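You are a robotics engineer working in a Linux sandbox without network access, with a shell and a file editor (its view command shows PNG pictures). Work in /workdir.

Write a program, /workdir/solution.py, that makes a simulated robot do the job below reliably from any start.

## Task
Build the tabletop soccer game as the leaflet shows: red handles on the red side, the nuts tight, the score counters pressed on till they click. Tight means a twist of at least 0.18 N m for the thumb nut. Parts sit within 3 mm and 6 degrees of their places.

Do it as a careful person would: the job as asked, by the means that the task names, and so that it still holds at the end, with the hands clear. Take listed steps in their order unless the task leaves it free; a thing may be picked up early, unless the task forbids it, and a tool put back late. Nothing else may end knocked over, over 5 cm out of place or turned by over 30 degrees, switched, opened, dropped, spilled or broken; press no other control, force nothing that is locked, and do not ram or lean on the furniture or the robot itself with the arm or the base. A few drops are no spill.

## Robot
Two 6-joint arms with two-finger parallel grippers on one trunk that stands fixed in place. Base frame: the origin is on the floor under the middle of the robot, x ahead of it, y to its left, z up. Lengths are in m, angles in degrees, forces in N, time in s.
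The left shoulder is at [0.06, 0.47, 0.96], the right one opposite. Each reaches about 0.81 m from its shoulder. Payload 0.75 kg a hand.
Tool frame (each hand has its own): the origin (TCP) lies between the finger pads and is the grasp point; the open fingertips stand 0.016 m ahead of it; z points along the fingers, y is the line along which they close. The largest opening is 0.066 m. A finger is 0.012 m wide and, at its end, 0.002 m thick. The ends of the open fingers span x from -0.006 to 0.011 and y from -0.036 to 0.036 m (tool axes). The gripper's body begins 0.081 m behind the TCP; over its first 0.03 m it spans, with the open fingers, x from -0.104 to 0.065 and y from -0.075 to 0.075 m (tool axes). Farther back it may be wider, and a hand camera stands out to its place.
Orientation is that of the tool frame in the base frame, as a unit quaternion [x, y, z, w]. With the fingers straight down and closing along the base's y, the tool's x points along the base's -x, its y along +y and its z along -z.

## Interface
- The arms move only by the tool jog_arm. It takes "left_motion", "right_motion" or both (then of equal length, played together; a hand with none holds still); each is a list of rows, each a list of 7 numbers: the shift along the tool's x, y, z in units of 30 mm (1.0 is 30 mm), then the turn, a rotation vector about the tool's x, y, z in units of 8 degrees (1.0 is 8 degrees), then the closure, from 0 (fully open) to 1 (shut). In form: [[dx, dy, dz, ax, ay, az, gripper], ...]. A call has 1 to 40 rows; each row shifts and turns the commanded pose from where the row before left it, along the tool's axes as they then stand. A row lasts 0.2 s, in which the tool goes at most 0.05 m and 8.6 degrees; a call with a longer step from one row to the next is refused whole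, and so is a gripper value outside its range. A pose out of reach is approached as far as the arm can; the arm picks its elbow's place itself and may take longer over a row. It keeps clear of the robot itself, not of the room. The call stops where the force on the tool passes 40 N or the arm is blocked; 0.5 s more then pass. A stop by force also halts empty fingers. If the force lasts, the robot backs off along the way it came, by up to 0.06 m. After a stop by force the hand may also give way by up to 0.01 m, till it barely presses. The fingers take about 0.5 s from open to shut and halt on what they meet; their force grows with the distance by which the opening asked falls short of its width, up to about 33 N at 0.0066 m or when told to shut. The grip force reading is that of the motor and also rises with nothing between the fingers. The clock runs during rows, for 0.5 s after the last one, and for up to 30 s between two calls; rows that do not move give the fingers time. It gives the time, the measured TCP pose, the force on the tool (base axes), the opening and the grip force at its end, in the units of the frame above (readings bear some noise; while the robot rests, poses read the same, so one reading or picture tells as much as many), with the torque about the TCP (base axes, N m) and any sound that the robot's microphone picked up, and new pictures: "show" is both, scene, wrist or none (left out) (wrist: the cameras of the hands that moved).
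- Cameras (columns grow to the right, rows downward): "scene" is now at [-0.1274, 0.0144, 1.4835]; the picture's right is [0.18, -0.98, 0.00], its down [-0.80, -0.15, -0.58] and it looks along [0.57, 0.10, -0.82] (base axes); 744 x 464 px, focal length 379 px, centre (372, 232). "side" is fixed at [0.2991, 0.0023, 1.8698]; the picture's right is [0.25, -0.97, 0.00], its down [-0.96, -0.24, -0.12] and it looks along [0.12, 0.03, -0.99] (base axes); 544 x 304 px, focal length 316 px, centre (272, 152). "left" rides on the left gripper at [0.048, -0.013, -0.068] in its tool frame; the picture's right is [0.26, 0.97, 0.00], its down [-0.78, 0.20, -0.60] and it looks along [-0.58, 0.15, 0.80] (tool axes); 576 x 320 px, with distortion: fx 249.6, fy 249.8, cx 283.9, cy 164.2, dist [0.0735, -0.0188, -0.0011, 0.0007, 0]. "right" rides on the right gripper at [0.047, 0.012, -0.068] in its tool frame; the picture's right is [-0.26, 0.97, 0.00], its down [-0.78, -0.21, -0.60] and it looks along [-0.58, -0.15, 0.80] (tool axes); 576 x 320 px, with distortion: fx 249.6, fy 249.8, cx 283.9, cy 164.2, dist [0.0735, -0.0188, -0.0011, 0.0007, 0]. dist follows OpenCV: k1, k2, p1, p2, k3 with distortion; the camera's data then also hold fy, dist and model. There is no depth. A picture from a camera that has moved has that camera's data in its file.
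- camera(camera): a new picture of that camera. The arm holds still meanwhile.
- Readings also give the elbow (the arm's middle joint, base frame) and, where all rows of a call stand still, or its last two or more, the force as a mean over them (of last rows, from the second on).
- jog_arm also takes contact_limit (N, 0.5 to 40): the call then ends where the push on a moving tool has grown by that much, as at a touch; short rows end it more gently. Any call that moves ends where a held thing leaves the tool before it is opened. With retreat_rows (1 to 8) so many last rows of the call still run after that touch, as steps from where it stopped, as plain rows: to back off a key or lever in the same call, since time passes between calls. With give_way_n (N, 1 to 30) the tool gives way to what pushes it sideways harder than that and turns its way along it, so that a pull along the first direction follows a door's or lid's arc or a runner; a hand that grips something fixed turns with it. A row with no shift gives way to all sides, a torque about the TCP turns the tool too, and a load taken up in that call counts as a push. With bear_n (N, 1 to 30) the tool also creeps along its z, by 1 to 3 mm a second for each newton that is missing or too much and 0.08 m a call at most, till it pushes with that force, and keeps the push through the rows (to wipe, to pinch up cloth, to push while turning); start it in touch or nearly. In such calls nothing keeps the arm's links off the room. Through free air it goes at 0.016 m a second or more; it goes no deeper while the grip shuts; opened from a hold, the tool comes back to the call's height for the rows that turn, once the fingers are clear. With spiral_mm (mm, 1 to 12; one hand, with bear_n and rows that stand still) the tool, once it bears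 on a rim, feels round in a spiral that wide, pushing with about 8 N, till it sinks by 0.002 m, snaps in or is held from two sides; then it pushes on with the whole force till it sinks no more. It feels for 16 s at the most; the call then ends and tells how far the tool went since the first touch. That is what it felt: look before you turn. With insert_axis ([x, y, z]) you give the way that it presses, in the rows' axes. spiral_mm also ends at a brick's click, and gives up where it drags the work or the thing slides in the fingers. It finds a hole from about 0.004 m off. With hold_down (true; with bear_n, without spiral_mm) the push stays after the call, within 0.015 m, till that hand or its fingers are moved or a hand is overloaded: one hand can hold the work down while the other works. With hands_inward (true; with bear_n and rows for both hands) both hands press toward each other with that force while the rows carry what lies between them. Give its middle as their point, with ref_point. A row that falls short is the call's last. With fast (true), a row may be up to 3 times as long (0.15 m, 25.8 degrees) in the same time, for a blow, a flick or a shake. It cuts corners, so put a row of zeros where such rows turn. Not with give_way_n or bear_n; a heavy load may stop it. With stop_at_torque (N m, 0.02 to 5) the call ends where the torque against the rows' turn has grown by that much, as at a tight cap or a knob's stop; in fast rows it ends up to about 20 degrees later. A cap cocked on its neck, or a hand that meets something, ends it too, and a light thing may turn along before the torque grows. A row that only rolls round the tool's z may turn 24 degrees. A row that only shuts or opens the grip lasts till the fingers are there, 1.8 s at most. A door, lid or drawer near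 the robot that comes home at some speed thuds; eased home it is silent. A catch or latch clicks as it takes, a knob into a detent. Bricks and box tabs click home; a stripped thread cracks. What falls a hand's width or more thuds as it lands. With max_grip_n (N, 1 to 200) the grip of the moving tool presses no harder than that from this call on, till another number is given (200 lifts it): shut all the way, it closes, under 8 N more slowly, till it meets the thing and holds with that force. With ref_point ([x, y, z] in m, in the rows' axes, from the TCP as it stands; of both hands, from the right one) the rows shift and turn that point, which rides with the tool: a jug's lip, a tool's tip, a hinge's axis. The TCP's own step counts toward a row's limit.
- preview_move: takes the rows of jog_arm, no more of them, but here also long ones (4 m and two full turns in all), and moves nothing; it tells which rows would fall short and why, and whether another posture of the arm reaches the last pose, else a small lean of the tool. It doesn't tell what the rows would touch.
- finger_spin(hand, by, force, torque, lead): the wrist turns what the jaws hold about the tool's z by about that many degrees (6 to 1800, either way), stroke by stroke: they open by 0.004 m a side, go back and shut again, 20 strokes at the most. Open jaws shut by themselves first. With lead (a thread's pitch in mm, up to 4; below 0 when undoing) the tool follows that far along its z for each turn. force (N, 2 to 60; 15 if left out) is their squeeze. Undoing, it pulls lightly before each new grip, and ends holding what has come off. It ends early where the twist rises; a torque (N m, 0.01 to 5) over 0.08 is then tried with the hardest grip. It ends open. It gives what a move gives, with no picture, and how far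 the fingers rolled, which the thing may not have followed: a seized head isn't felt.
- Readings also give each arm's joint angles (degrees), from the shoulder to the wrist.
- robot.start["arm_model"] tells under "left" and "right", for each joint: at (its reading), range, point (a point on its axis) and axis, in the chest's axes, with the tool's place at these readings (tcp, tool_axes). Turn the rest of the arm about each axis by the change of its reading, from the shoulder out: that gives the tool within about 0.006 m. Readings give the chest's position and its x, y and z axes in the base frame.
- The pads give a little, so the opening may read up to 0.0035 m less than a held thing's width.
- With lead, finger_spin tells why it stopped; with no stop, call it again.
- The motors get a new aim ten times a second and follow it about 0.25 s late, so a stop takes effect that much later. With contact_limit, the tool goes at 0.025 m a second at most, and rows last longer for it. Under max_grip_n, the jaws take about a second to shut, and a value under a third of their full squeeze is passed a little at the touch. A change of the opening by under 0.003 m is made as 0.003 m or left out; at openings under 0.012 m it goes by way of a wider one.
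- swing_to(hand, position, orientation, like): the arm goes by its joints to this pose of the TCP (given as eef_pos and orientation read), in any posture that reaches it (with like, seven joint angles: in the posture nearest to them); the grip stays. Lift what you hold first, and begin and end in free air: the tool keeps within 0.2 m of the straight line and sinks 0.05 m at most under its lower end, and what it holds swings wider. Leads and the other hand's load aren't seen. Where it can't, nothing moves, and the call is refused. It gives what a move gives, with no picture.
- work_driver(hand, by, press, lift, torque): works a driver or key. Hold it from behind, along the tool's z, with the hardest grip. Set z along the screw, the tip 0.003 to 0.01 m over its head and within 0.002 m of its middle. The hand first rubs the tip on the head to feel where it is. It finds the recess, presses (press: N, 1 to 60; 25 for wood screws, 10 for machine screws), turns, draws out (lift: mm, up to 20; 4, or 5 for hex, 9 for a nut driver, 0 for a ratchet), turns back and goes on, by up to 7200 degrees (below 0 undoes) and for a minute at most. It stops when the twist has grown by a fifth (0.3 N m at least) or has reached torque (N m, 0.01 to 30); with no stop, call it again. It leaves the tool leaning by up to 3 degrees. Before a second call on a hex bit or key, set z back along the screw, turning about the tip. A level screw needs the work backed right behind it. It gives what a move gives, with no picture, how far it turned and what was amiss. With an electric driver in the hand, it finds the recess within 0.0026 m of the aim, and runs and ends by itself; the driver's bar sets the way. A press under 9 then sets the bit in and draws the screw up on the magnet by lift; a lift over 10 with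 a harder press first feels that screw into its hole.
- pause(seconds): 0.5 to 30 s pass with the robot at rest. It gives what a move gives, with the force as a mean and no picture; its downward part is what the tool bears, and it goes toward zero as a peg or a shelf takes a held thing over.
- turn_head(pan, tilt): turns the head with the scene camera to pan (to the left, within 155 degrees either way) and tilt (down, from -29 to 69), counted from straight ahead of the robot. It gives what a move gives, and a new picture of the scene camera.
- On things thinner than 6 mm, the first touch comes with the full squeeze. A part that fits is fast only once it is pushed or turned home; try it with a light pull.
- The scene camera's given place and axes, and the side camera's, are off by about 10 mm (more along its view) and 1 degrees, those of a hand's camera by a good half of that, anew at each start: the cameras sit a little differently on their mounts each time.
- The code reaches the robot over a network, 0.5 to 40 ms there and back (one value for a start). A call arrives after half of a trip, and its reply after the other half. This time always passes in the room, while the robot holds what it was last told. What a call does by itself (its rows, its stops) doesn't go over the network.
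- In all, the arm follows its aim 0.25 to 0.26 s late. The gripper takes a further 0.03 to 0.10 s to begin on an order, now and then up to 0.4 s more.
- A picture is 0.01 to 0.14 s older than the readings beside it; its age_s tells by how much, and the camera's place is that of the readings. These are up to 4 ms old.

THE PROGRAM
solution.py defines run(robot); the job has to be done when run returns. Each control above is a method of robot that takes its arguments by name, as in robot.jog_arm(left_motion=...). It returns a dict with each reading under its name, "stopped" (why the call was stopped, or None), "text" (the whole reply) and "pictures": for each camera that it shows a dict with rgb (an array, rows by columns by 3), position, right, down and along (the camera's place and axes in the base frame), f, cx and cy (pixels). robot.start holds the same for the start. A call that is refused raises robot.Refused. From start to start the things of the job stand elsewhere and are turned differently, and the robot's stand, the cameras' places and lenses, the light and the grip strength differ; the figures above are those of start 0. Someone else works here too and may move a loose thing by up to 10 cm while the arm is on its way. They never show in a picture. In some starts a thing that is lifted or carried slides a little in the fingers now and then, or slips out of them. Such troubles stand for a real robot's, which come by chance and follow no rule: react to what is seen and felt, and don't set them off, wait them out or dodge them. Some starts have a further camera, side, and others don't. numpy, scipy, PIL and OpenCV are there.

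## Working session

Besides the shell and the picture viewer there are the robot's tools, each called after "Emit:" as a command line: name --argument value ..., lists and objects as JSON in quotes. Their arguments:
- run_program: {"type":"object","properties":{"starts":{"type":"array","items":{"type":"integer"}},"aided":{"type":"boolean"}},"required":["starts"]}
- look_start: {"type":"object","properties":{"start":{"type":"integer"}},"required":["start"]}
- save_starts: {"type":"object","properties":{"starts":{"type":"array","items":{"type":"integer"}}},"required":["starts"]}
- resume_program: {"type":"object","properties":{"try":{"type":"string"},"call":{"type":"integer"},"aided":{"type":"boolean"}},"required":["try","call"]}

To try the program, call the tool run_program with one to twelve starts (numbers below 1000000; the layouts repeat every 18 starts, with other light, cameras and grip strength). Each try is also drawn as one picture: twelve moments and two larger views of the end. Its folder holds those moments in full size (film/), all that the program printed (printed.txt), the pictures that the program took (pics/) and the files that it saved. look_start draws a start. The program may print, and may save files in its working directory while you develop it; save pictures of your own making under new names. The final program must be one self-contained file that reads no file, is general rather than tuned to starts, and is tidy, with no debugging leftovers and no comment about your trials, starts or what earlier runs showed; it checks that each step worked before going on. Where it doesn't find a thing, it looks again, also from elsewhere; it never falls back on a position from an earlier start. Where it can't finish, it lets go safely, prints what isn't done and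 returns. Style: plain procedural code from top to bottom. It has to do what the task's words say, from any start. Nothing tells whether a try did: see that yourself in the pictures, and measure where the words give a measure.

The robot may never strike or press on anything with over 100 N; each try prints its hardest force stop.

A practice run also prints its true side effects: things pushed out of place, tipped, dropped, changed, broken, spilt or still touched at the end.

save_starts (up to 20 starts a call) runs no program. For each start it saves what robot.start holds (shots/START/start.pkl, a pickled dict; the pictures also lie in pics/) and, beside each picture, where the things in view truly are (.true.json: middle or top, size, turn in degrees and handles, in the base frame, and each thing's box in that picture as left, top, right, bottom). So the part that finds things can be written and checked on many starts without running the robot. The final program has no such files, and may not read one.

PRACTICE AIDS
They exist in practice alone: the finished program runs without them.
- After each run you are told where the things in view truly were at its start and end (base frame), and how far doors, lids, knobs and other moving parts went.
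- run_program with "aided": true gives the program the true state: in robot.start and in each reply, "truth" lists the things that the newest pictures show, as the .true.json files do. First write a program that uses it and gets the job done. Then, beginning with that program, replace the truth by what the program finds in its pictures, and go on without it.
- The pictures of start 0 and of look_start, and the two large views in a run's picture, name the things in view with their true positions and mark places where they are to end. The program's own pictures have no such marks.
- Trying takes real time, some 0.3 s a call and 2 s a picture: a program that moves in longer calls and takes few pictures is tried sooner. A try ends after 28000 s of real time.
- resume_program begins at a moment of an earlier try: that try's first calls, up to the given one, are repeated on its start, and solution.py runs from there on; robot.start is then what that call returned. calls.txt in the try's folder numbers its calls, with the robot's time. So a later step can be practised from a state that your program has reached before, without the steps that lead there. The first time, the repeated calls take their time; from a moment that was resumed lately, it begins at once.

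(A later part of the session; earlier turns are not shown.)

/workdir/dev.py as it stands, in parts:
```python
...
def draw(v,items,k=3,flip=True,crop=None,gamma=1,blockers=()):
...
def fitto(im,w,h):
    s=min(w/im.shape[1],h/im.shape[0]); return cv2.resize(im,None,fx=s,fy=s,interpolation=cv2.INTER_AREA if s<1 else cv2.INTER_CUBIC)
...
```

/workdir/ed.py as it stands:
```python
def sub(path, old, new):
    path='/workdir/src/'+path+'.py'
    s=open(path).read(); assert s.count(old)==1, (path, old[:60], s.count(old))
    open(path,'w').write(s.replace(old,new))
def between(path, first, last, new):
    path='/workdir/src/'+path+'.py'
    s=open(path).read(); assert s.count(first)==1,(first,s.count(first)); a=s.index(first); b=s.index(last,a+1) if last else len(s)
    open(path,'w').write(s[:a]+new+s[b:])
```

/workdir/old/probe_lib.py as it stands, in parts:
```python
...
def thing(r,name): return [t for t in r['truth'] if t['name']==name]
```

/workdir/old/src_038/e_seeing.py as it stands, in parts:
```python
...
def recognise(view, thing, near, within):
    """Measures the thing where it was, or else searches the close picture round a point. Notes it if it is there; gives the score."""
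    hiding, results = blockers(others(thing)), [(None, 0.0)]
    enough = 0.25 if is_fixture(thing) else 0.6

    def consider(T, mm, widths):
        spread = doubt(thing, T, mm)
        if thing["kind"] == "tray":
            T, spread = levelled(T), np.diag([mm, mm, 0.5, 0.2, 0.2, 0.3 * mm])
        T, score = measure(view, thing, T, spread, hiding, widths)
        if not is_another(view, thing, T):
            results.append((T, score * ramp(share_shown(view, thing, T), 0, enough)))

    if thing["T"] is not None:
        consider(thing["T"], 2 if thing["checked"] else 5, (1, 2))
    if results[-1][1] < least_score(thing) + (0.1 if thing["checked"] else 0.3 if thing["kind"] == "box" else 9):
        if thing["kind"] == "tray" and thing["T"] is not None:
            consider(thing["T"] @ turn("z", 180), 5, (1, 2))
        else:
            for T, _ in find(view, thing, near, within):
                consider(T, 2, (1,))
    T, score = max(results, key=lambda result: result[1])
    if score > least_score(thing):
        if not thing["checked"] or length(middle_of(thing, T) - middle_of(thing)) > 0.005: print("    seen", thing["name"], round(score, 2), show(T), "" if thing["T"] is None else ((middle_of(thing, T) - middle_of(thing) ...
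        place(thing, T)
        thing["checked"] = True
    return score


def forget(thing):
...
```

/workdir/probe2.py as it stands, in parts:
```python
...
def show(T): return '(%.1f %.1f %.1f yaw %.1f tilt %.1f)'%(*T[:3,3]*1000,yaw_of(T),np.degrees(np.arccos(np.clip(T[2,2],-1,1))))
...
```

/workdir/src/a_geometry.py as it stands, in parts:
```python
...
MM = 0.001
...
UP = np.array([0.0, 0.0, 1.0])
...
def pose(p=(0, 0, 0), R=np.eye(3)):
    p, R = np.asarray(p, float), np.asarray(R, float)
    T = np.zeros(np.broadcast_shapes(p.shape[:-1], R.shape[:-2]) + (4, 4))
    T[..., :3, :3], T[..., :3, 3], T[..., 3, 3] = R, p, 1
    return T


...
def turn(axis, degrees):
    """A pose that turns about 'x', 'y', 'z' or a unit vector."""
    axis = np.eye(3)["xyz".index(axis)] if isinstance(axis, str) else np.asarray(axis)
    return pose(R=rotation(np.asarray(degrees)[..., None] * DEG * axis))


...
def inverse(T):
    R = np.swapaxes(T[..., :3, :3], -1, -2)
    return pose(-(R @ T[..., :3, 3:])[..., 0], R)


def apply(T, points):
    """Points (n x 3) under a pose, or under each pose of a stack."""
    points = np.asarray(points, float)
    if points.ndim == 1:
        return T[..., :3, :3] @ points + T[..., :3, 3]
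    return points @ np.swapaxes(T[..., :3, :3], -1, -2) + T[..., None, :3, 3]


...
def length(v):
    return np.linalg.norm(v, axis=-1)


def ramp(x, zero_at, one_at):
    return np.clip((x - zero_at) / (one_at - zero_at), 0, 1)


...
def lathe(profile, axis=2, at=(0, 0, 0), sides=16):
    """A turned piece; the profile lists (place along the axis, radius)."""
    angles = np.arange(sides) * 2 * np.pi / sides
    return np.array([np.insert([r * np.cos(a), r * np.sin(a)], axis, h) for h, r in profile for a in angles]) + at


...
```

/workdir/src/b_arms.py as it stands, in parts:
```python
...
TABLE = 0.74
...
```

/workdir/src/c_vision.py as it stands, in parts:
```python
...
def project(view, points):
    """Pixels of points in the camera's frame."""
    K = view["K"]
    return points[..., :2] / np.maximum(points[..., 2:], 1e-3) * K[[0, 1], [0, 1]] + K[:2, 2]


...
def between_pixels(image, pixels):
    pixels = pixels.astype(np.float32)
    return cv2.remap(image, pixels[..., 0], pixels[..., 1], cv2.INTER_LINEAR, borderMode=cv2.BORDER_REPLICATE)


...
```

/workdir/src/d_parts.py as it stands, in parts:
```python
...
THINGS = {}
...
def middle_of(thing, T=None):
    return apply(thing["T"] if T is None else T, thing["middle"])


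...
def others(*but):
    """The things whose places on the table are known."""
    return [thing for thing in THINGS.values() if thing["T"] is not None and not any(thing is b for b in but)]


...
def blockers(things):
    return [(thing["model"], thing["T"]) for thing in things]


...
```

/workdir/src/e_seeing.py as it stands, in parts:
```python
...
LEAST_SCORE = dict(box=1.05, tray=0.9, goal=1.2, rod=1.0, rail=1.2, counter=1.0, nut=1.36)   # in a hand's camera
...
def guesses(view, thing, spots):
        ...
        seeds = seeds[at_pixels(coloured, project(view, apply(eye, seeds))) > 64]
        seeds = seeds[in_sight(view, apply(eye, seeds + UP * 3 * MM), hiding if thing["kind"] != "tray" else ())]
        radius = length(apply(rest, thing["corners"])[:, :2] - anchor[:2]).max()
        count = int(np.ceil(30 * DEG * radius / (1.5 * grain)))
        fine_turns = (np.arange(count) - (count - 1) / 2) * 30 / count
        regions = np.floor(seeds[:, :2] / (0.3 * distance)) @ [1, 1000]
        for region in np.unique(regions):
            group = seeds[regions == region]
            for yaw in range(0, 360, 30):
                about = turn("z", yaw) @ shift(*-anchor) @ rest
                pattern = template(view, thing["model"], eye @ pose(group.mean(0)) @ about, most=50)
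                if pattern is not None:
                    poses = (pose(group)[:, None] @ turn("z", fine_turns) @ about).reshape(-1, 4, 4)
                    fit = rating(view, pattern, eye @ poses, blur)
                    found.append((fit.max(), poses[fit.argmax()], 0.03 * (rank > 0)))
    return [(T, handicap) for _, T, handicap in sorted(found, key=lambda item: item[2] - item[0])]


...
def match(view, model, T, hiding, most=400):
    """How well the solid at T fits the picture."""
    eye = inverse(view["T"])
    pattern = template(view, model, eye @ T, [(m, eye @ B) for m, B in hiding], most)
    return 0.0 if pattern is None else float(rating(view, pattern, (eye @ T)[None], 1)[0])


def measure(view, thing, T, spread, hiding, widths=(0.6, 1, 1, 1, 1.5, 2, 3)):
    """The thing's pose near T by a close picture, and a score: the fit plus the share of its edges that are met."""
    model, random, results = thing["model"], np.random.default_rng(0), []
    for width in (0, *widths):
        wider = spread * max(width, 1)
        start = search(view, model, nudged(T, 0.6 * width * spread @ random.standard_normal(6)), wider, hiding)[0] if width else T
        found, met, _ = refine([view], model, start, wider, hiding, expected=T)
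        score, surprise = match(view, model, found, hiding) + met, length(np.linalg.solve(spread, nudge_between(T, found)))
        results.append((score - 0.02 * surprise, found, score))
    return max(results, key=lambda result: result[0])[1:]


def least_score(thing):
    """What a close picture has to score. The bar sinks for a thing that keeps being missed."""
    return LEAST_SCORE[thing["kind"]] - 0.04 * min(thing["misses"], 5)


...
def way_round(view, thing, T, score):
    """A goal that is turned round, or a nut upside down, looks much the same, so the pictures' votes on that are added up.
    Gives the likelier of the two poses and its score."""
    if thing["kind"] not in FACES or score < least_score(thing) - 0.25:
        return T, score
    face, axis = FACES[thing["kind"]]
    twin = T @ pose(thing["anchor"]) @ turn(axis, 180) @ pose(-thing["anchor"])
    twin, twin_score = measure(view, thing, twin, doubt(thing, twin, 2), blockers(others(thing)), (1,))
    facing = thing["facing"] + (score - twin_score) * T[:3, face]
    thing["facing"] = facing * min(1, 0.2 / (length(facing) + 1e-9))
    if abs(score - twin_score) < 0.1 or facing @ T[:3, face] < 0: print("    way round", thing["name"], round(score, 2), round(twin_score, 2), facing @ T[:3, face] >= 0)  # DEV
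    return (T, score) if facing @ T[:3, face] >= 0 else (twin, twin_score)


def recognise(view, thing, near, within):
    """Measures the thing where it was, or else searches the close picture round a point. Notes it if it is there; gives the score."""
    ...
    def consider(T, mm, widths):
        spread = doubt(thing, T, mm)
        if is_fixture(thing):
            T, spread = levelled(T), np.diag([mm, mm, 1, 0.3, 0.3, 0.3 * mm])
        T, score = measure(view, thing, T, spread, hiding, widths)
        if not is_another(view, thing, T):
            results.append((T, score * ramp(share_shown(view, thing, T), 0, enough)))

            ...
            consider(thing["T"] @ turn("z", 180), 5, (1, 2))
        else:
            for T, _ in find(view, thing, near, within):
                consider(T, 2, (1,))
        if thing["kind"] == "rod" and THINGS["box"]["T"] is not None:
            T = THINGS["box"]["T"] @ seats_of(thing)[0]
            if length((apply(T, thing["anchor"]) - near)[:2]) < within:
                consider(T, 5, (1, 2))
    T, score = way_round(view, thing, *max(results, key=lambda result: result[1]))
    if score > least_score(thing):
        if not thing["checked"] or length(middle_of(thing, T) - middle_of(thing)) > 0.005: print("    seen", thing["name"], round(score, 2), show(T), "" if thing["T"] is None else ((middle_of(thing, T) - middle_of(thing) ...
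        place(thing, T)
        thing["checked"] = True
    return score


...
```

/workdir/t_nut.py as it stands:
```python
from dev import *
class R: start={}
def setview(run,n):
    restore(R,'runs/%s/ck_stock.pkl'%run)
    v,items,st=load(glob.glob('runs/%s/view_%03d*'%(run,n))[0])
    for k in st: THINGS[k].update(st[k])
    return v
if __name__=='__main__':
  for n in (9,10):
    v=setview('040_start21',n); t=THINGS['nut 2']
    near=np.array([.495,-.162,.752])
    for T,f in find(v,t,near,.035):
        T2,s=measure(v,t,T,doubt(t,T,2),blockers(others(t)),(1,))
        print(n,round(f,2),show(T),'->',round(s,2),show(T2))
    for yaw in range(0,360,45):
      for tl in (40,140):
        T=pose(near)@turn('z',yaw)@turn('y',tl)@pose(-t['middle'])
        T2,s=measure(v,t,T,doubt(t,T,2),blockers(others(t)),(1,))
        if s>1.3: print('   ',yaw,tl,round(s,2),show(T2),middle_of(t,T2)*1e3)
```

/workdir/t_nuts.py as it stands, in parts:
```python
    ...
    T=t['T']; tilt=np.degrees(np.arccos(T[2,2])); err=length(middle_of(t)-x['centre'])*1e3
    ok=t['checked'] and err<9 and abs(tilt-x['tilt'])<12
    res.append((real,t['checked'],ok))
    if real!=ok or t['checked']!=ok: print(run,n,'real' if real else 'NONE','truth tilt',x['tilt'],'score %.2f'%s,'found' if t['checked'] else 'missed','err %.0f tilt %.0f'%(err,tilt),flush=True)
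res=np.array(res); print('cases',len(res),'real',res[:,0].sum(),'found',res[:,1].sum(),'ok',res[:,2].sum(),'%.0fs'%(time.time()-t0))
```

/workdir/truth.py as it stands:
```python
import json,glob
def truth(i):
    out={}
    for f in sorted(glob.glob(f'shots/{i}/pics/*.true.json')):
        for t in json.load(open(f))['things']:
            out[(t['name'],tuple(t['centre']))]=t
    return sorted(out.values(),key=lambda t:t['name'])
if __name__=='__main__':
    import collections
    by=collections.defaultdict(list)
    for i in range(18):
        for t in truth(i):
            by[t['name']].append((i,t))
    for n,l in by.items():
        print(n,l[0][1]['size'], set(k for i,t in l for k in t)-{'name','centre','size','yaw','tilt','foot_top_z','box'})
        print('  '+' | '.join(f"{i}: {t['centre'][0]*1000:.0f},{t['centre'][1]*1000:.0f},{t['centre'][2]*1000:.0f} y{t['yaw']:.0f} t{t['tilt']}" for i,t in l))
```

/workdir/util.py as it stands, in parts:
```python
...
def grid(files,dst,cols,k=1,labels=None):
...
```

View /workdir/v/v.png

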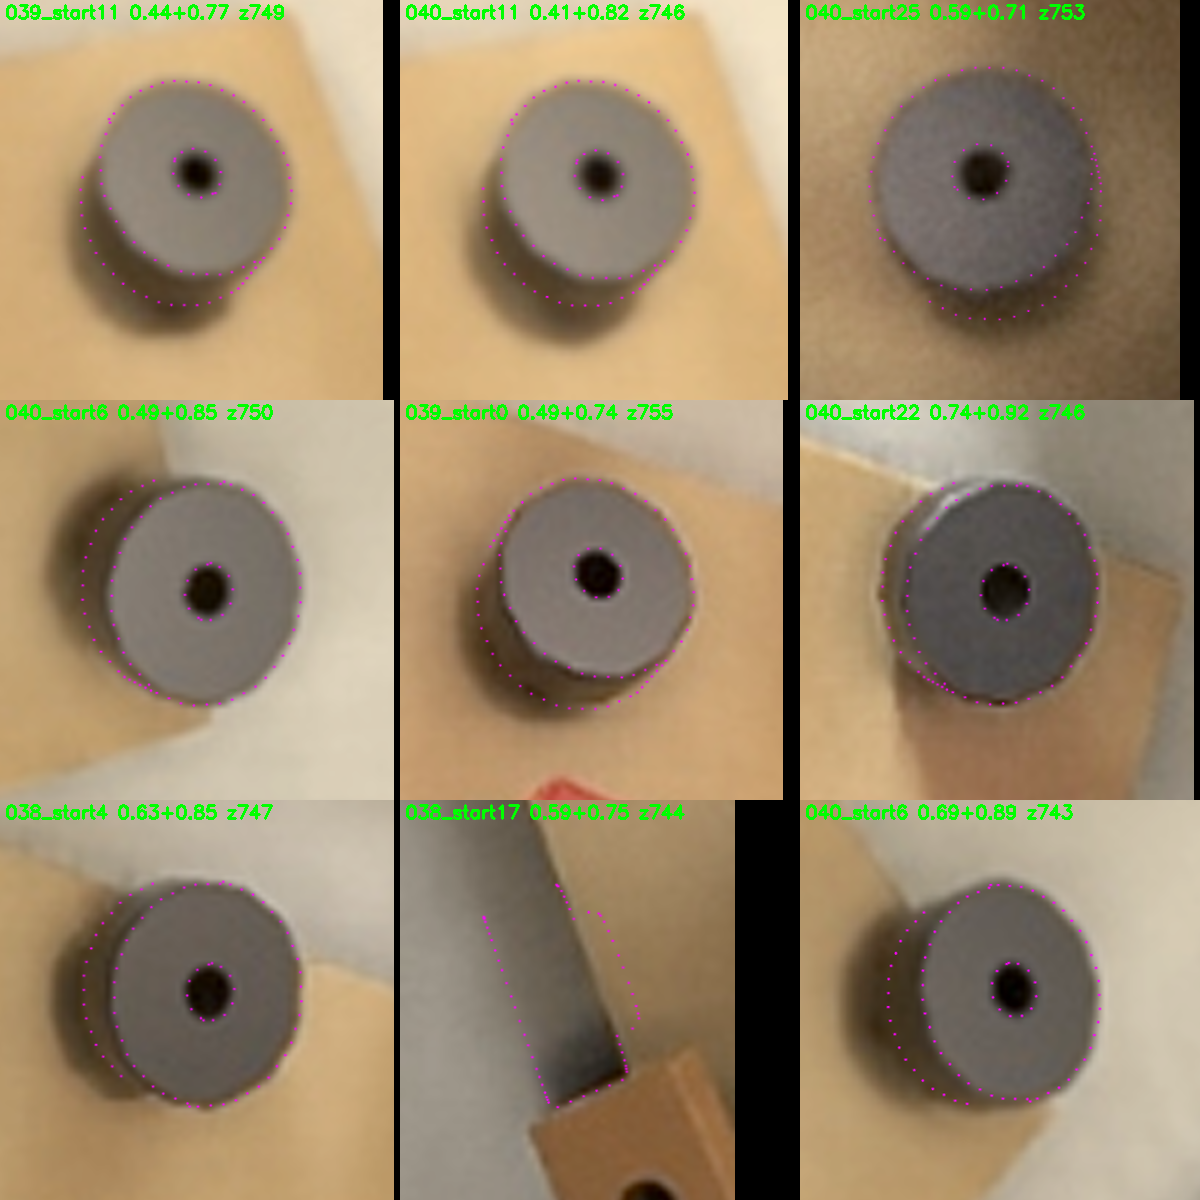

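```bash
cd /workdir && cat ed.py && python - <<'E'
from ed import *
f='src/e_seeing.py'
sub(f,'''def measure(view, thing, T, spread, hiding, widths=(0.6, 1, 1, 1, 1.5, 2, 3)):
    """The thing's pose near T by a close picture, and a score: the fit plus the share of its edges that are met."""''',
'''def nut_signs(view, nut, T):
    """More evidence for a nut at T. Its top may gleam pale round the dark bore; a shadow that looks like it reaches into the table."""
    rings = np.array([lathe([(z, 0), (z, 6.5)], sides=8) for z in (0, 15)]) * MM
    rgb = between_pixels(view["rgb"], project(view, apply(inverse(view["T"]) @ T, rings)))
    gleam = ramp((rgb[:, 8:].min((1, 2)) - rgb[:, 0].max(1)).max(), 15, 50)
    return 0.22 * gleam - ramp(TABLE - apply(T, nut["corners"])[:, 2].min(), 4 * MM, 24 * MM)


def measure(view, thing, T, spread, hiding, widths=(0.6, 1, 1, 1, 1.5, 2, 3)):
    """The thing's pose near T by a close picture, and a score: the fit plus the share of its edges that are met."""''')
sub(f,'''        results.append((score - 0.02 * surprise, found, score))''','''        score += nut_signs(view, thing, found) if thing["kind"] == "nut" else 0
        results.append((score - 0.02 * surprise, found, score))''')
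sub(f,'''            for yaw in range(0, 360, 30):
                about''','''            for yaw in [0] if thing["kind"] == "nut" and abs(rest[2, 2]) > 0.99 else range(0, 360, 30):
                about''')
sub(f,'''    T, score = way_round(view, thing, *max(results, key=lambda result: result[1]))
''','''    T, score = max(results, key=lambda result: result[1])
    if thing["kind"] == "nut" and -0.35 < score - least_score(thing) < 0.1:
        for yaw in range(0, 360, 60):
            consider(pose(middle_of(thing, T)) @ turn("z", yaw) @ turn("y", 35) @ pose(-thing["middle"]), 2, (1,))
    T, score = way_round(view, thing, *max(results, key=lambda result: result[1]))
    if thing["kind"] == "nut" and thing["checked"] and T is not None and length(middle_of(thing, T) - middle_of(thing)) < 5 * MM:
        score += 0.12
''')
E
sed -n 1,48p src/c_vision.py; export OMP_NUM_THREADS=1 OPENBLAS_NUM_THREADS=1; (python t_nuts.py 0 > /tmp/a0 &  python t_nuts.py 1 > /tmp/a1; wait); cat /tmp/a0 /tmp/a1
```

```text
def sub(path, old, new):
    path='/workdir/src/'+path+'.py'
    s=open(path).read(); assert s.count(old)==1, (path, old[:60], s.count(old))
    open(path,'w').write(s.replace(old,new))
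def between(path, first, last, new):
    path='/workdir/src/'+path+'.py'
    s=open(path).read(); assert s.count(first)==1,(first,s.count(first)); a=s.index(first); b=s.index(last,a+1) if last else len(s)
    open(path,'w').write(s[:a]+new+s[b:])


# ---------------------------------------------------------------- pictures

def view_of(picture):
    """A picture without distortion, with its camera's matrix K and given pose T."""
    K = np.array([[picture["f"], 0, picture["cx"]], [0, picture.get("fy", picture["f"]), picture["cy"]], [0, 0, 1.0]])
    rgb = picture["rgb"].astype(np.float32)
    hidden = np.zeros(rgb.shape[:2], bool)
    if "dist" in picture:
        u, v = cv2.initUndistortRectifyMap(K, np.array(picture["dist"]), None, K, rgb.shape[1::-1], cv2.CV_32F)
        rgb = cv2.remap(rgb, u, v, cv2.INTER_CUBIC, borderMode=cv2.BORDER_REPLICATE).clip(0, 255)
        hidden = (u < 2) | (v < 2) | (u > rgb.shape[1] - 3) | (v > rgb.shape[0] - 3)
    hidden[:2] = hidden[-2:] = hidden[:, :2] = hidden[:, -2:] = True
    left, _, right = np.linalg.svd(np.c_[picture["right"], picture["down"], picture["along"]])
    return dict(K=K, rgb=rgb, hidden=hidden, T=pose(picture["position"], left @ right), white=np.ones(3), layers={})


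def project(view, points):
    """Pixels of points in the camera's frame."""
    K = view["K"]
    return points[..., :2] / np.maximum(points[..., 2:], 1e-3) * K[[0, 1], [0, 1]] + K[:2, 2]


def rays_of(view, pixels):
    K, pixels = view["K"], np.asarray(pixels, float)
    return np.concatenate([(pixels - K[:2, 2]) / K[[0, 1], [0, 1]], np.ones(pixels.shape[:-1] + (1,))], -1)


def on_plane(view, pixels, z):
    """Where the pixels' rays meet the level plane at height z."""
    d = rays_of(view, pixels) @ view["T"][:3, :3].T
    return view["T"][:3, 3] + d * (z - view["T"][2, 3]) / np.minimum(d[..., 2:], -1e-3)


def at_pixels(image, pixels, *layer):
    u = np.clip(pixels[..., 0] + 0.5, 0, image.shape[-1] - 1).astype(int)
    v = np.clip(pixels[..., 1] + 0.5, 0, image.shape[-2] - 1).astype(int)
    return image[layer + (v, u)]


def between_pixels(image, pixels):
    pixels = pixels.astype(np.float32)
    return cv2.remap(image, pixels[..., 0], pixels[..., 1], cv2.INTER_LINEAR, borderMode=cv2.BORDER_REPLICATE)


def white_of(views):
    """A camera's colour cast, from the grey table top."""
038_start4 7 real truth tilt 0 score 1.49 found err 13 tilt 2
039_start0 19 real truth tilt 42 score 1.47 found err 9 tilt 38
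039_start11 11 real truth tilt 0 score 1.22 missed err 6 tilt 0
039_start6 8 real truth tilt 0 score 1.39 found err 11 tilt 8
040_start11 9 real truth tilt 0 score 1.42 found err 10 tilt 11
040_start11 11 real truth tilt 0 score 1.35 missed err 7 tilt 0
040_start22 8 real truth tilt 0 score 1.66 found err 14 tilt 1
040_start25 8 real truth tilt 0 score 1.31 missed err 10 tilt 0
040_start28 10 real truth tilt 49 score 1.56 found err 9 tilt 48
040_start6 7 real truth tilt 0 score 1.34 missed err 3 tilt 0
cases 36 real 27 found 23 ok 17 57s
038_start17 16 NONE truth tilt 0 score 1.45 found err 282 tilt 109
039_start0 8 real truth tilt 0 score 1.32 missed err 7 tilt 0
039_start11 10 real truth tilt 0 score 1.51 found err 11 tilt 15
039_start11 12 real truth tilt 0 score 1.33 missed err 6 tilt 0
040_start11 10 real truth tilt 0 score 1.23 missed err 7 tilt 0
040_start21 11 NONE truth tilt 0 score 1.39 found err 124 tilt 116
040_start6 8 real truth tilt 0 score 1.58 found err 11 tilt 4
cases 35 real 25 found 24 ok 20 56sTraceback (most recent call last):
  File "<stdin>", line 3, in <module>
  File "/workdir/ed.py", line 3, in sub
    s=open(path).read(); assert s.count(old)==1, (path, old[:60], s.count(old))
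      ~~~~^^^^^^
FileNotFoundError: [Errno 2] No such file or directory: '/workdir/src/src/e_seeing.py.py'
```

```bash
cd /workdir && python - <<'E'
from ed import *
f='e_seeing'
sub(f,'''def measure(view, thing, T, spread, hiding, widths=(0.6, 1, 1, 1, 1.5, 2, 3)):
    """The thing's pose near T by a close picture, and a score: the fit plus the share of its edges that are met."""''',
'''def nut_signs(view, nut, T):
    """More evidence for a nut at T. Its top may gleam pale round the dark bore; a shadow that looks like it reaches into the table."""
    rings = np.array([lathe([(z, 0), (z, 6.5)], sides=8) for z in (0, 15)]) * MM
    rgb = between_pixels(view["rgb"], project(view, apply(inverse(view["T"]) @ T, rings)))
    gleam = ramp((rgb[:, 8:].min((1, 2)) - rgb[:, 0].max(1)).max(), 15, 50)
    return 0.22 * gleam - ramp(TABLE - apply(T, nut["corners"])[:, 2].min(), 4 * MM, 24 * MM)


def measure(view, thing, T, spread, hiding, widths=(0.6, 1, 1, 1, 1.5, 2, 3)):
    """The thing's pose near T by a close picture, and a score: the fit plus the share of its edges that are met."""''')
sub(f,'''        results.append((score - 0.02 * surprise, found, score))''','''        score += nut_signs(view, thing, found) if thing["kind"] == "nut" else 0
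        results.append((score - 0.02 * surprise, found, score))''')
sub(f,'''            for yaw in range(0, 360, 30):
                about''','''            for yaw in [0] if thing["kind"] == "nut" and abs(rest[2, 2]) > 0.99 else range(0, 360, 30):
                about''')
sub(f,'''    T, score = way_round(view, thing, *max(results, key=lambda result: result[1]))
''','''    T, score = max(results, key=lambda result: result[1])
    if thing["kind"] == "nut" and -0.35 < score - least_score(thing) < 0.1:
        for yaw in range(0, 360, 60):
            consider(pose(middle_of(thing, T)) @ turn("z", yaw) @ turn("y", 35) @ pose(-thing["middle"]), 2, (1,))
    T, score = way_round(view, thing, *max(results, key=lambda result: result[1]))
    if thing["kind"] == "nut" and thing["checked"] and T is not None and length(middle_of(thing, T) - middle_of(thing)) < 5 * MM:
        score += 0.12
''')
E
sed -i "s/ok=t\['checked'\] and err<9/ok=t['checked'] and err<15/; s/    if real!=ok or t\['checked'\]!=ok: print/    if real!=ok or t['checked']!=ok or (real and s<1.45) or (not real and s>1.15): print/" t_nuts.py
export OMP_NUM_THREADS=1 OPENBLAS_NUM_THREADS=1; (python t_nuts.py 0 > /tmp/a0 &  python t_nuts.py 1 > /tmp/a1; wait); cat /tmp/a0 /tmp/a1
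```

```text
038_start17 9 NONE truth tilt 43 score 1.26 missed err 155 tilt 0
038_start17 12 NONE truth tilt 43 score 1.32 missed err 150 tilt 0
038_start3 6 real truth tilt 0 score 1.86 found err 6 tilt 168
039_start11 11 real truth tilt 0 score 1.44 found err 8 tilt 5
040_start18 9 NONE truth tilt 0 score 1.25 missed err 105 tilt 0
040_start18 11 NONE truth tilt 0 score 1.17 missed err 106 tilt 0
cases 36 real 27 found 27 ok 26 74s
038_start17 11 NONE truth tilt 43 score 1.20 missed err 150 tilt 0
038_start17 16 NONE truth tilt 0 score 1.30 missed err 281 tilt 0
038_start3 7 NONE truth tilt 0 score 1.18 missed err 216 tilt 0
039_start0 6 NONE truth tilt 0 score 1.32 missed err 104 tilt 0
039_start0 11 NONE truth tilt 0 score 1.24 missed err 102 tilt 0
040_start11 10 real truth tilt 0 score 1.44 found err 8 tilt 1
040_start18 10 NONE truth tilt 0 score 1.31 missed err 106 tilt 0
040_start21 11 NONE truth tilt 0 score 1.26 missed err 143 tilt 0
cases 35 real 25 found 25 ok 25 71s
```

```bash
cd /workdir && cat > t.py <<'E'
from t_nut import *
import io,contextlib
ims=[]
LEAST_SCORE['nut']=1.36
for run,n in [('038_start3',6),('038_start17',12),('039_start0',6),('040_start18',10),('038_start17',16),('040_start21',11)]:
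    v=setview(run,n); name=os.path.basename(glob.glob('runs/%s/view_%03d*'%(run,n))[0])[14:-4].replace('_',' '); t=THINGS[name]
    near=middle_of(t)
    t.update(checked=False,facing=.15*UP,misses=0,T=pose(np.r_[near[:2],near[2]-.0075]+[.003,-.002,0]))
    import dev; got=[]; old=dev.way_round
    def spy(*a): r=old(*a); got.append(r); return r
    dev.way_round=spy; recognise(v,t,near,.035); dev.way_round=old
    T,s=got[0]; m=match(v,t['model'],T,blockers(others(t)))
    im=fitto(draw(v,[(t['model'],T)],6,crop='auto',gamma=.75),400,400); im=cv2.copyMakeBorder(im,0,400-im.shape[0],0,400-im.shape[1],0)
    cv2.putText(im,'%s %.2f %.2f %.2f z%.0f t%.0f'%(run[4:],s,m,nut_signs(v,t,T),T[2,3]*1e3,np.degrees(np.arccos(T[2,2]))),(5,18),0,.6,(0,255,0),2); ims.append(im)
grid(ims,'v/v.png',3)
E
python t.py
```

```text
    seen nut 1 1.86 (430.5 -174.9 766.2 yaw 172.6 tilt 168.5) [-3.  2.  0.]
    way round nut 4 1.23 1.31 False
    way round nut 4 1.2 1.3 False
    way round nut 4 1.31 1.26 False
```

View /workdir/v/v.png

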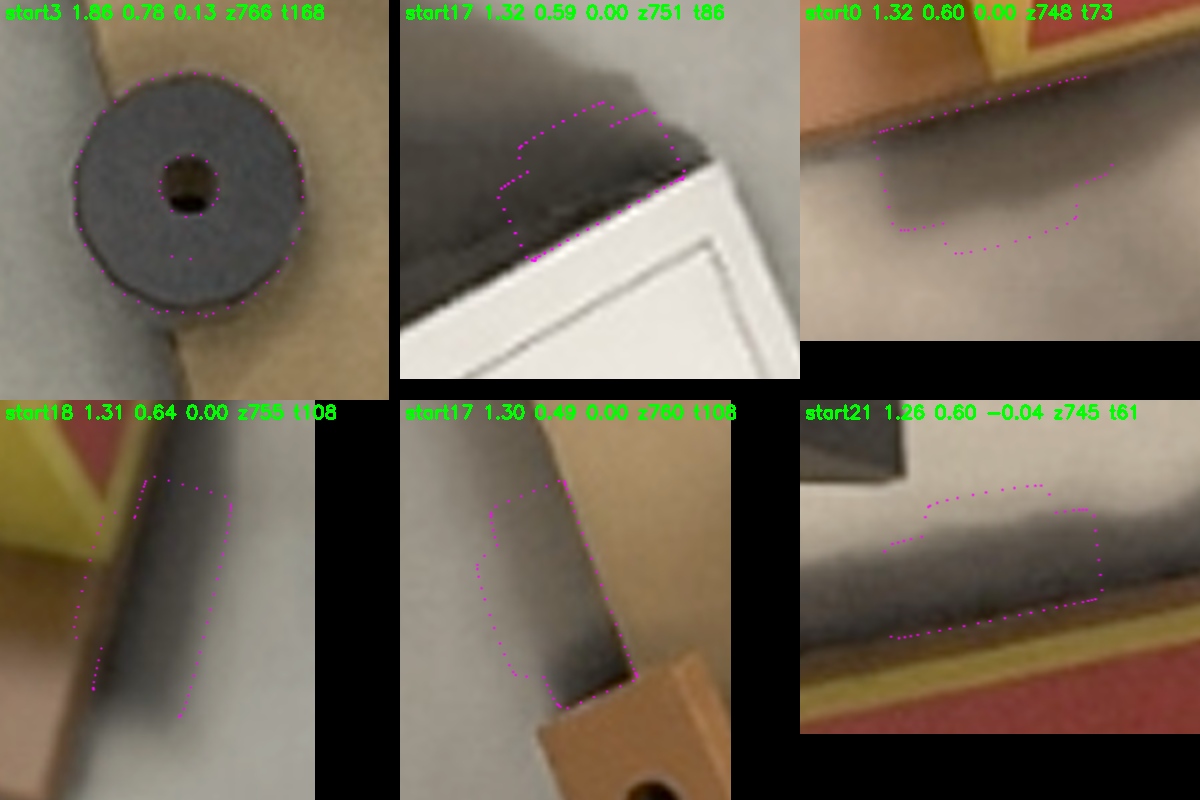

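```bash
cd /workdir && python - <<'E'
from ed import *
f='e_seeing'
between(f,'def nut_signs','def measure','''def nut_signs(view, thing, T):
    """More evidence for a nut at T. Its top may gleam pale round the dark bore.
    A shadow may pass for a nut that is seen edge on, or that reaches into the table."""
    if thing["kind"] != "nut":
        return 0.0
    C, rings = inverse(view["T"]) @ T, np.array([lathe([(z, 0), (z, 6.5)], sides=8) for z in (0, 15)]) * MM
    rgb = between_pixels(view["rgb"], project(view, apply(C, rings)))
    gleam = ramp((rgb[:, 8:].min((1, 2)) - rgb[:, 0].max(1)).max(), 15, 50)
    edge_on = ramp(abs(C[:3, 2] @ C[:3, 3]) / length(C[:3, 3]), 0.45, 0.2)
    return 0.22 * gleam - 0.15 * edge_on - ramp(TABLE - apply(T, thing["corners"])[:, 2].min(), 4 * MM, 24 * MM)


''')
sub(f,'''        score += nut_signs(view, thing, found) if thing["kind"] == "nut" else 0
''','''        score += nut_signs(view, thing, found)
''')
sub(f,'''    facing = thing["facing"] + (score - twin_score) * T[:3, face]
''','''    vote = score - nut_signs(view, thing, T) - twin_score + nut_signs(view, thing, twin)
    facing = thing["facing"] + vote * T[:3, face]
''')
E
export OMP_NUM_THREADS=1 OPENBLAS_NUM_THREADS=1; (python t_nuts.py 0 > /tmp/a0 &  python t_nuts.py 1 > /tmp/a1; wait); cat /tmp/a0 /tmp/a1
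cat > t.py <<'E'
from t_nut import *
for n,name in((9,'nut 2'),(10,'nut 2'),(190,'nut 3'),(191,'nut 3')):
    v=setview('040_start21',n); t=THINGS[name]; print(n,recognise(v,t,middle_of(t),.035),show(t['T']))
E
python t.py
```

```text
038_start17 12 NONE truth tilt 43 score 1.17 missed err 150 tilt 0
039_start11 11 real truth tilt 0 score 1.44 found err 8 tilt 5
cases 36 real 27 found 27 ok 27 81s
038_start10 9 real truth tilt 49 score 1.41 found err 9 tilt 49
039_start0 6 NONE truth tilt 0 score 1.17 missed err 104 tilt 0
040_start11 10 real truth tilt 0 score 1.44 found err 8 tilt 1
040_start21 11 NONE truth tilt 0 score 1.16 missed err 143 tilt 0
cases 35 real 25 found 25 ok 25 82s
    seen nut 2 1.58 (497.8 -166.8 743.0 yaw 97.6 tilt 41.2) [-2.  0.  1.]
9 1.5839836504724292 (497.8 -166.8 743.0 yaw 97.6 tilt 41.2)
    seen nut 2 1.71 (498.0 -167.3 744.9 yaw 97.5 tilt 41.9) [-2. -0.  3.]
10 1.7065039312709933 (498.0 -167.3 744.9 yaw 97.5 tilt 41.9)
190 1.5864819086420123 (563.0 -91.6 826.9 yaw 63.3 tilt 1.6)
    seen nut 3 1.45 (562.9 -91.1 826.7 yaw 63.3 tilt 0.5) [-1. -1.  0.]
191 1.452722023615892 (562.9 -91.1 826.7 yaw 63.3 tilt 0.5)
```

```bash
cd /workdir && git mv src/g_box.py src/j2_box.py 2>/dev/null || mv src/g_box.py src/j2_box.py; mv src/j2_box.py src/i2_box.py; ls src; python - <<'E'
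import glob
print(sorted(glob.glob('src/*.py')))
E
cat mk.sh; echo src/*.py; cat t_fake.py | head -60
```

```text
a_geometry.py
b_arms.py
c_vision.py
d_parts.py
e_seeing.py
f_moving.py
h_planning.py
i2_box.py
i_handling.py
j_fitting.py
k_job.py
['src/a_geometry.py', 'src/b_arms.py', 'src/c_vision.py', 'src/d_parts.py', 'src/e_seeing.py', 'src/f_moving.py', 'src/h_planning.py', 'src/i2_box.py', 'src/i_handling.py', 'src/j_fitting.py', 'src/k_job.py']
cat src/*.py probe2.py ${1:-main.py} > solution.py
src/a_geometry.py src/b_arms.py src/c_vision.py src/d_parts.py src/e_seeing.py src/f_moving.py src/h_planning.py src/i2_box.py src/i_handling.py src/j_fitting.py src/k_job.py
# dry run of the control flow on a kinematic fake robot (no physics, vision replaced by the fake's truth)
exec(open('dev.py').read()); exec(open('t_plan.py').read().replace('from dev import *','').split('if __name__')[0])
class Fake:
    class Refused(Exception): pass
    def __init__(s):
        s.T={h:shift(0.3,0.5*SIDE[h],1.05)@pointing(0,0) for h in HANDS}; s.open={h:OPEN for h in HANDS}; s.held={h:None for h in HANDS}; s.clock=0; s.n=0; s.tw=0.04; s.text=''; s.turned={}
        s.start=s.reply()
    def true(s,h): return s.T[h]
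    def reply(s):
        r=dict(stopped=None,text=s.text,clock=s.clock); s.text=''
        for h in HANDS:
            T=s.T[h]; r.update({h+'_eef_pos':T[:3,3].tolist(),h+'_orientation':Rotation.from_matrix(T[:3,:3]).as_quat().tolist(),h+'_opening':s.open[h],h+'_ft_force':[0,0,0],h+'_wrist_torque':(-s.tw*T[:3,2]).tolist(),h+'_joint angles':[0]*7})
        return r
    def swing_to(s,**k): return s.reply()
    def jog_arm(s,**k):
        s.n+=1; s.tw=.04
        for h in HANDS:
            rows=k.get(h+'_motion')
            if rows is None: continue
            s.clock+=.2*len(rows)
            assert 1<=len(rows)<=40
            for r in rows:
                r=np.array(r); assert np.isfinite(r).all() and length(r[:3])*.03<=.05 and length(r[3:6])*8<=(24 if length(r[:5])<1e-6 else 8.6),r
                s.T[h]=s.T[h]@pose(r[:3]*.03,rotation(r[3:6]*8*DEG))
                if s.held[h]:
                    n,G=s.held[h]; new=s.T[h]@G
                    if n.startswith('nut') or n.endswith('counter'):
                        for seat in seats_of(THINGS[n]):
                            S=TRUE['box']@seat; d=(new-S)[:3,3]; off=length(d[:2])
                            if off<.006 and d[2]<.02:
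                                top=ENTRY[THINGS[n]['kind']]
                                if n.startswith('nut'):
                                    inside=off<.001 or TRUE[n][2,3]-S[2,3]<top-.001
                                    if inside and TRUE[n][2,3]-S[2,3]<top-.002:
                                        s.turned[n]=s.turned.get(n,0)-wrapped(yaw_of(new)-yaw_of(TRUE[n]))
                                        if s.turned[n]>2160: s.tw=.34
                                    low=max(.006-s.turned.get(n,0)/360000,0) if inside else top
                                    new[2,3]=S[2,3]+low if s.turned.get(n,0)>20 else max(new[2,3],S[2,3]+low)
                                    if inside and new[2,3]<S[2,3]+top-.001: new[:2,3]=S[:2,3]
                                else:
                                    inside=off<.001 or TRUE[n][2,3]-S[2,3]<top-.001
                                    new[2,3]=max(new[2,3],S[2,3]+(0 if inside else top))
                                    if new[2,3]<S[2,3]+.001: s.text='heard: snap'
                    TRUE[n]=new
            want=(1-rows[-1][6])*OPEN
            if want<.001 and not s.held[h]:
                p=apply(s.T[h],PADS); n=min((n for n in TRUE if THINGS[n]['kind'] not in('box','tray')),key=lambda n:length(apply(TRUE[n],np.array([apply(G,PADS) for G in grasps_of(THINGS[n])[0]]))-p).min())
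                G,W,_,_=grasps_of(THINGS[n]); V=(TRUE[n]@symmetries_of(THINGS[n]))[:,None]@G
                e=length(V[...,:3,3]-s.T[h][:3,3])+.02*np.abs(V[...,:3,:3]-s.T[h][:3,:3]).max((2,3))
                s.held[h]=(n,inverse(s.T[h])@TRUE[n]); s.open[h]=W[e.min(0).argmin()]-.001
            elif want>=.001:
                if s.held[h]:
                    n=s.held[h][0]; T=TRUE[n]
                    if THINGS[n]['kind']!='nut' or n not in s.turned: TRUE[n]=THINGS[n]['T'] if THINGS[n]['T'] is not None else T
                    if THINGS[n]['kind']=='rail' and abs(T[2,2])<.9: TRUE[n]=shift(*T[:2,3],TRUE[n][2,3]-.009)@turn('z',yaw_of(T))
                s.held[h]=None; s.open[h]=want
        s.clock+=.54
        return s.reply()
def lags(hand,q): return np.zeros((2,6))
def wrist_view(hand):
```

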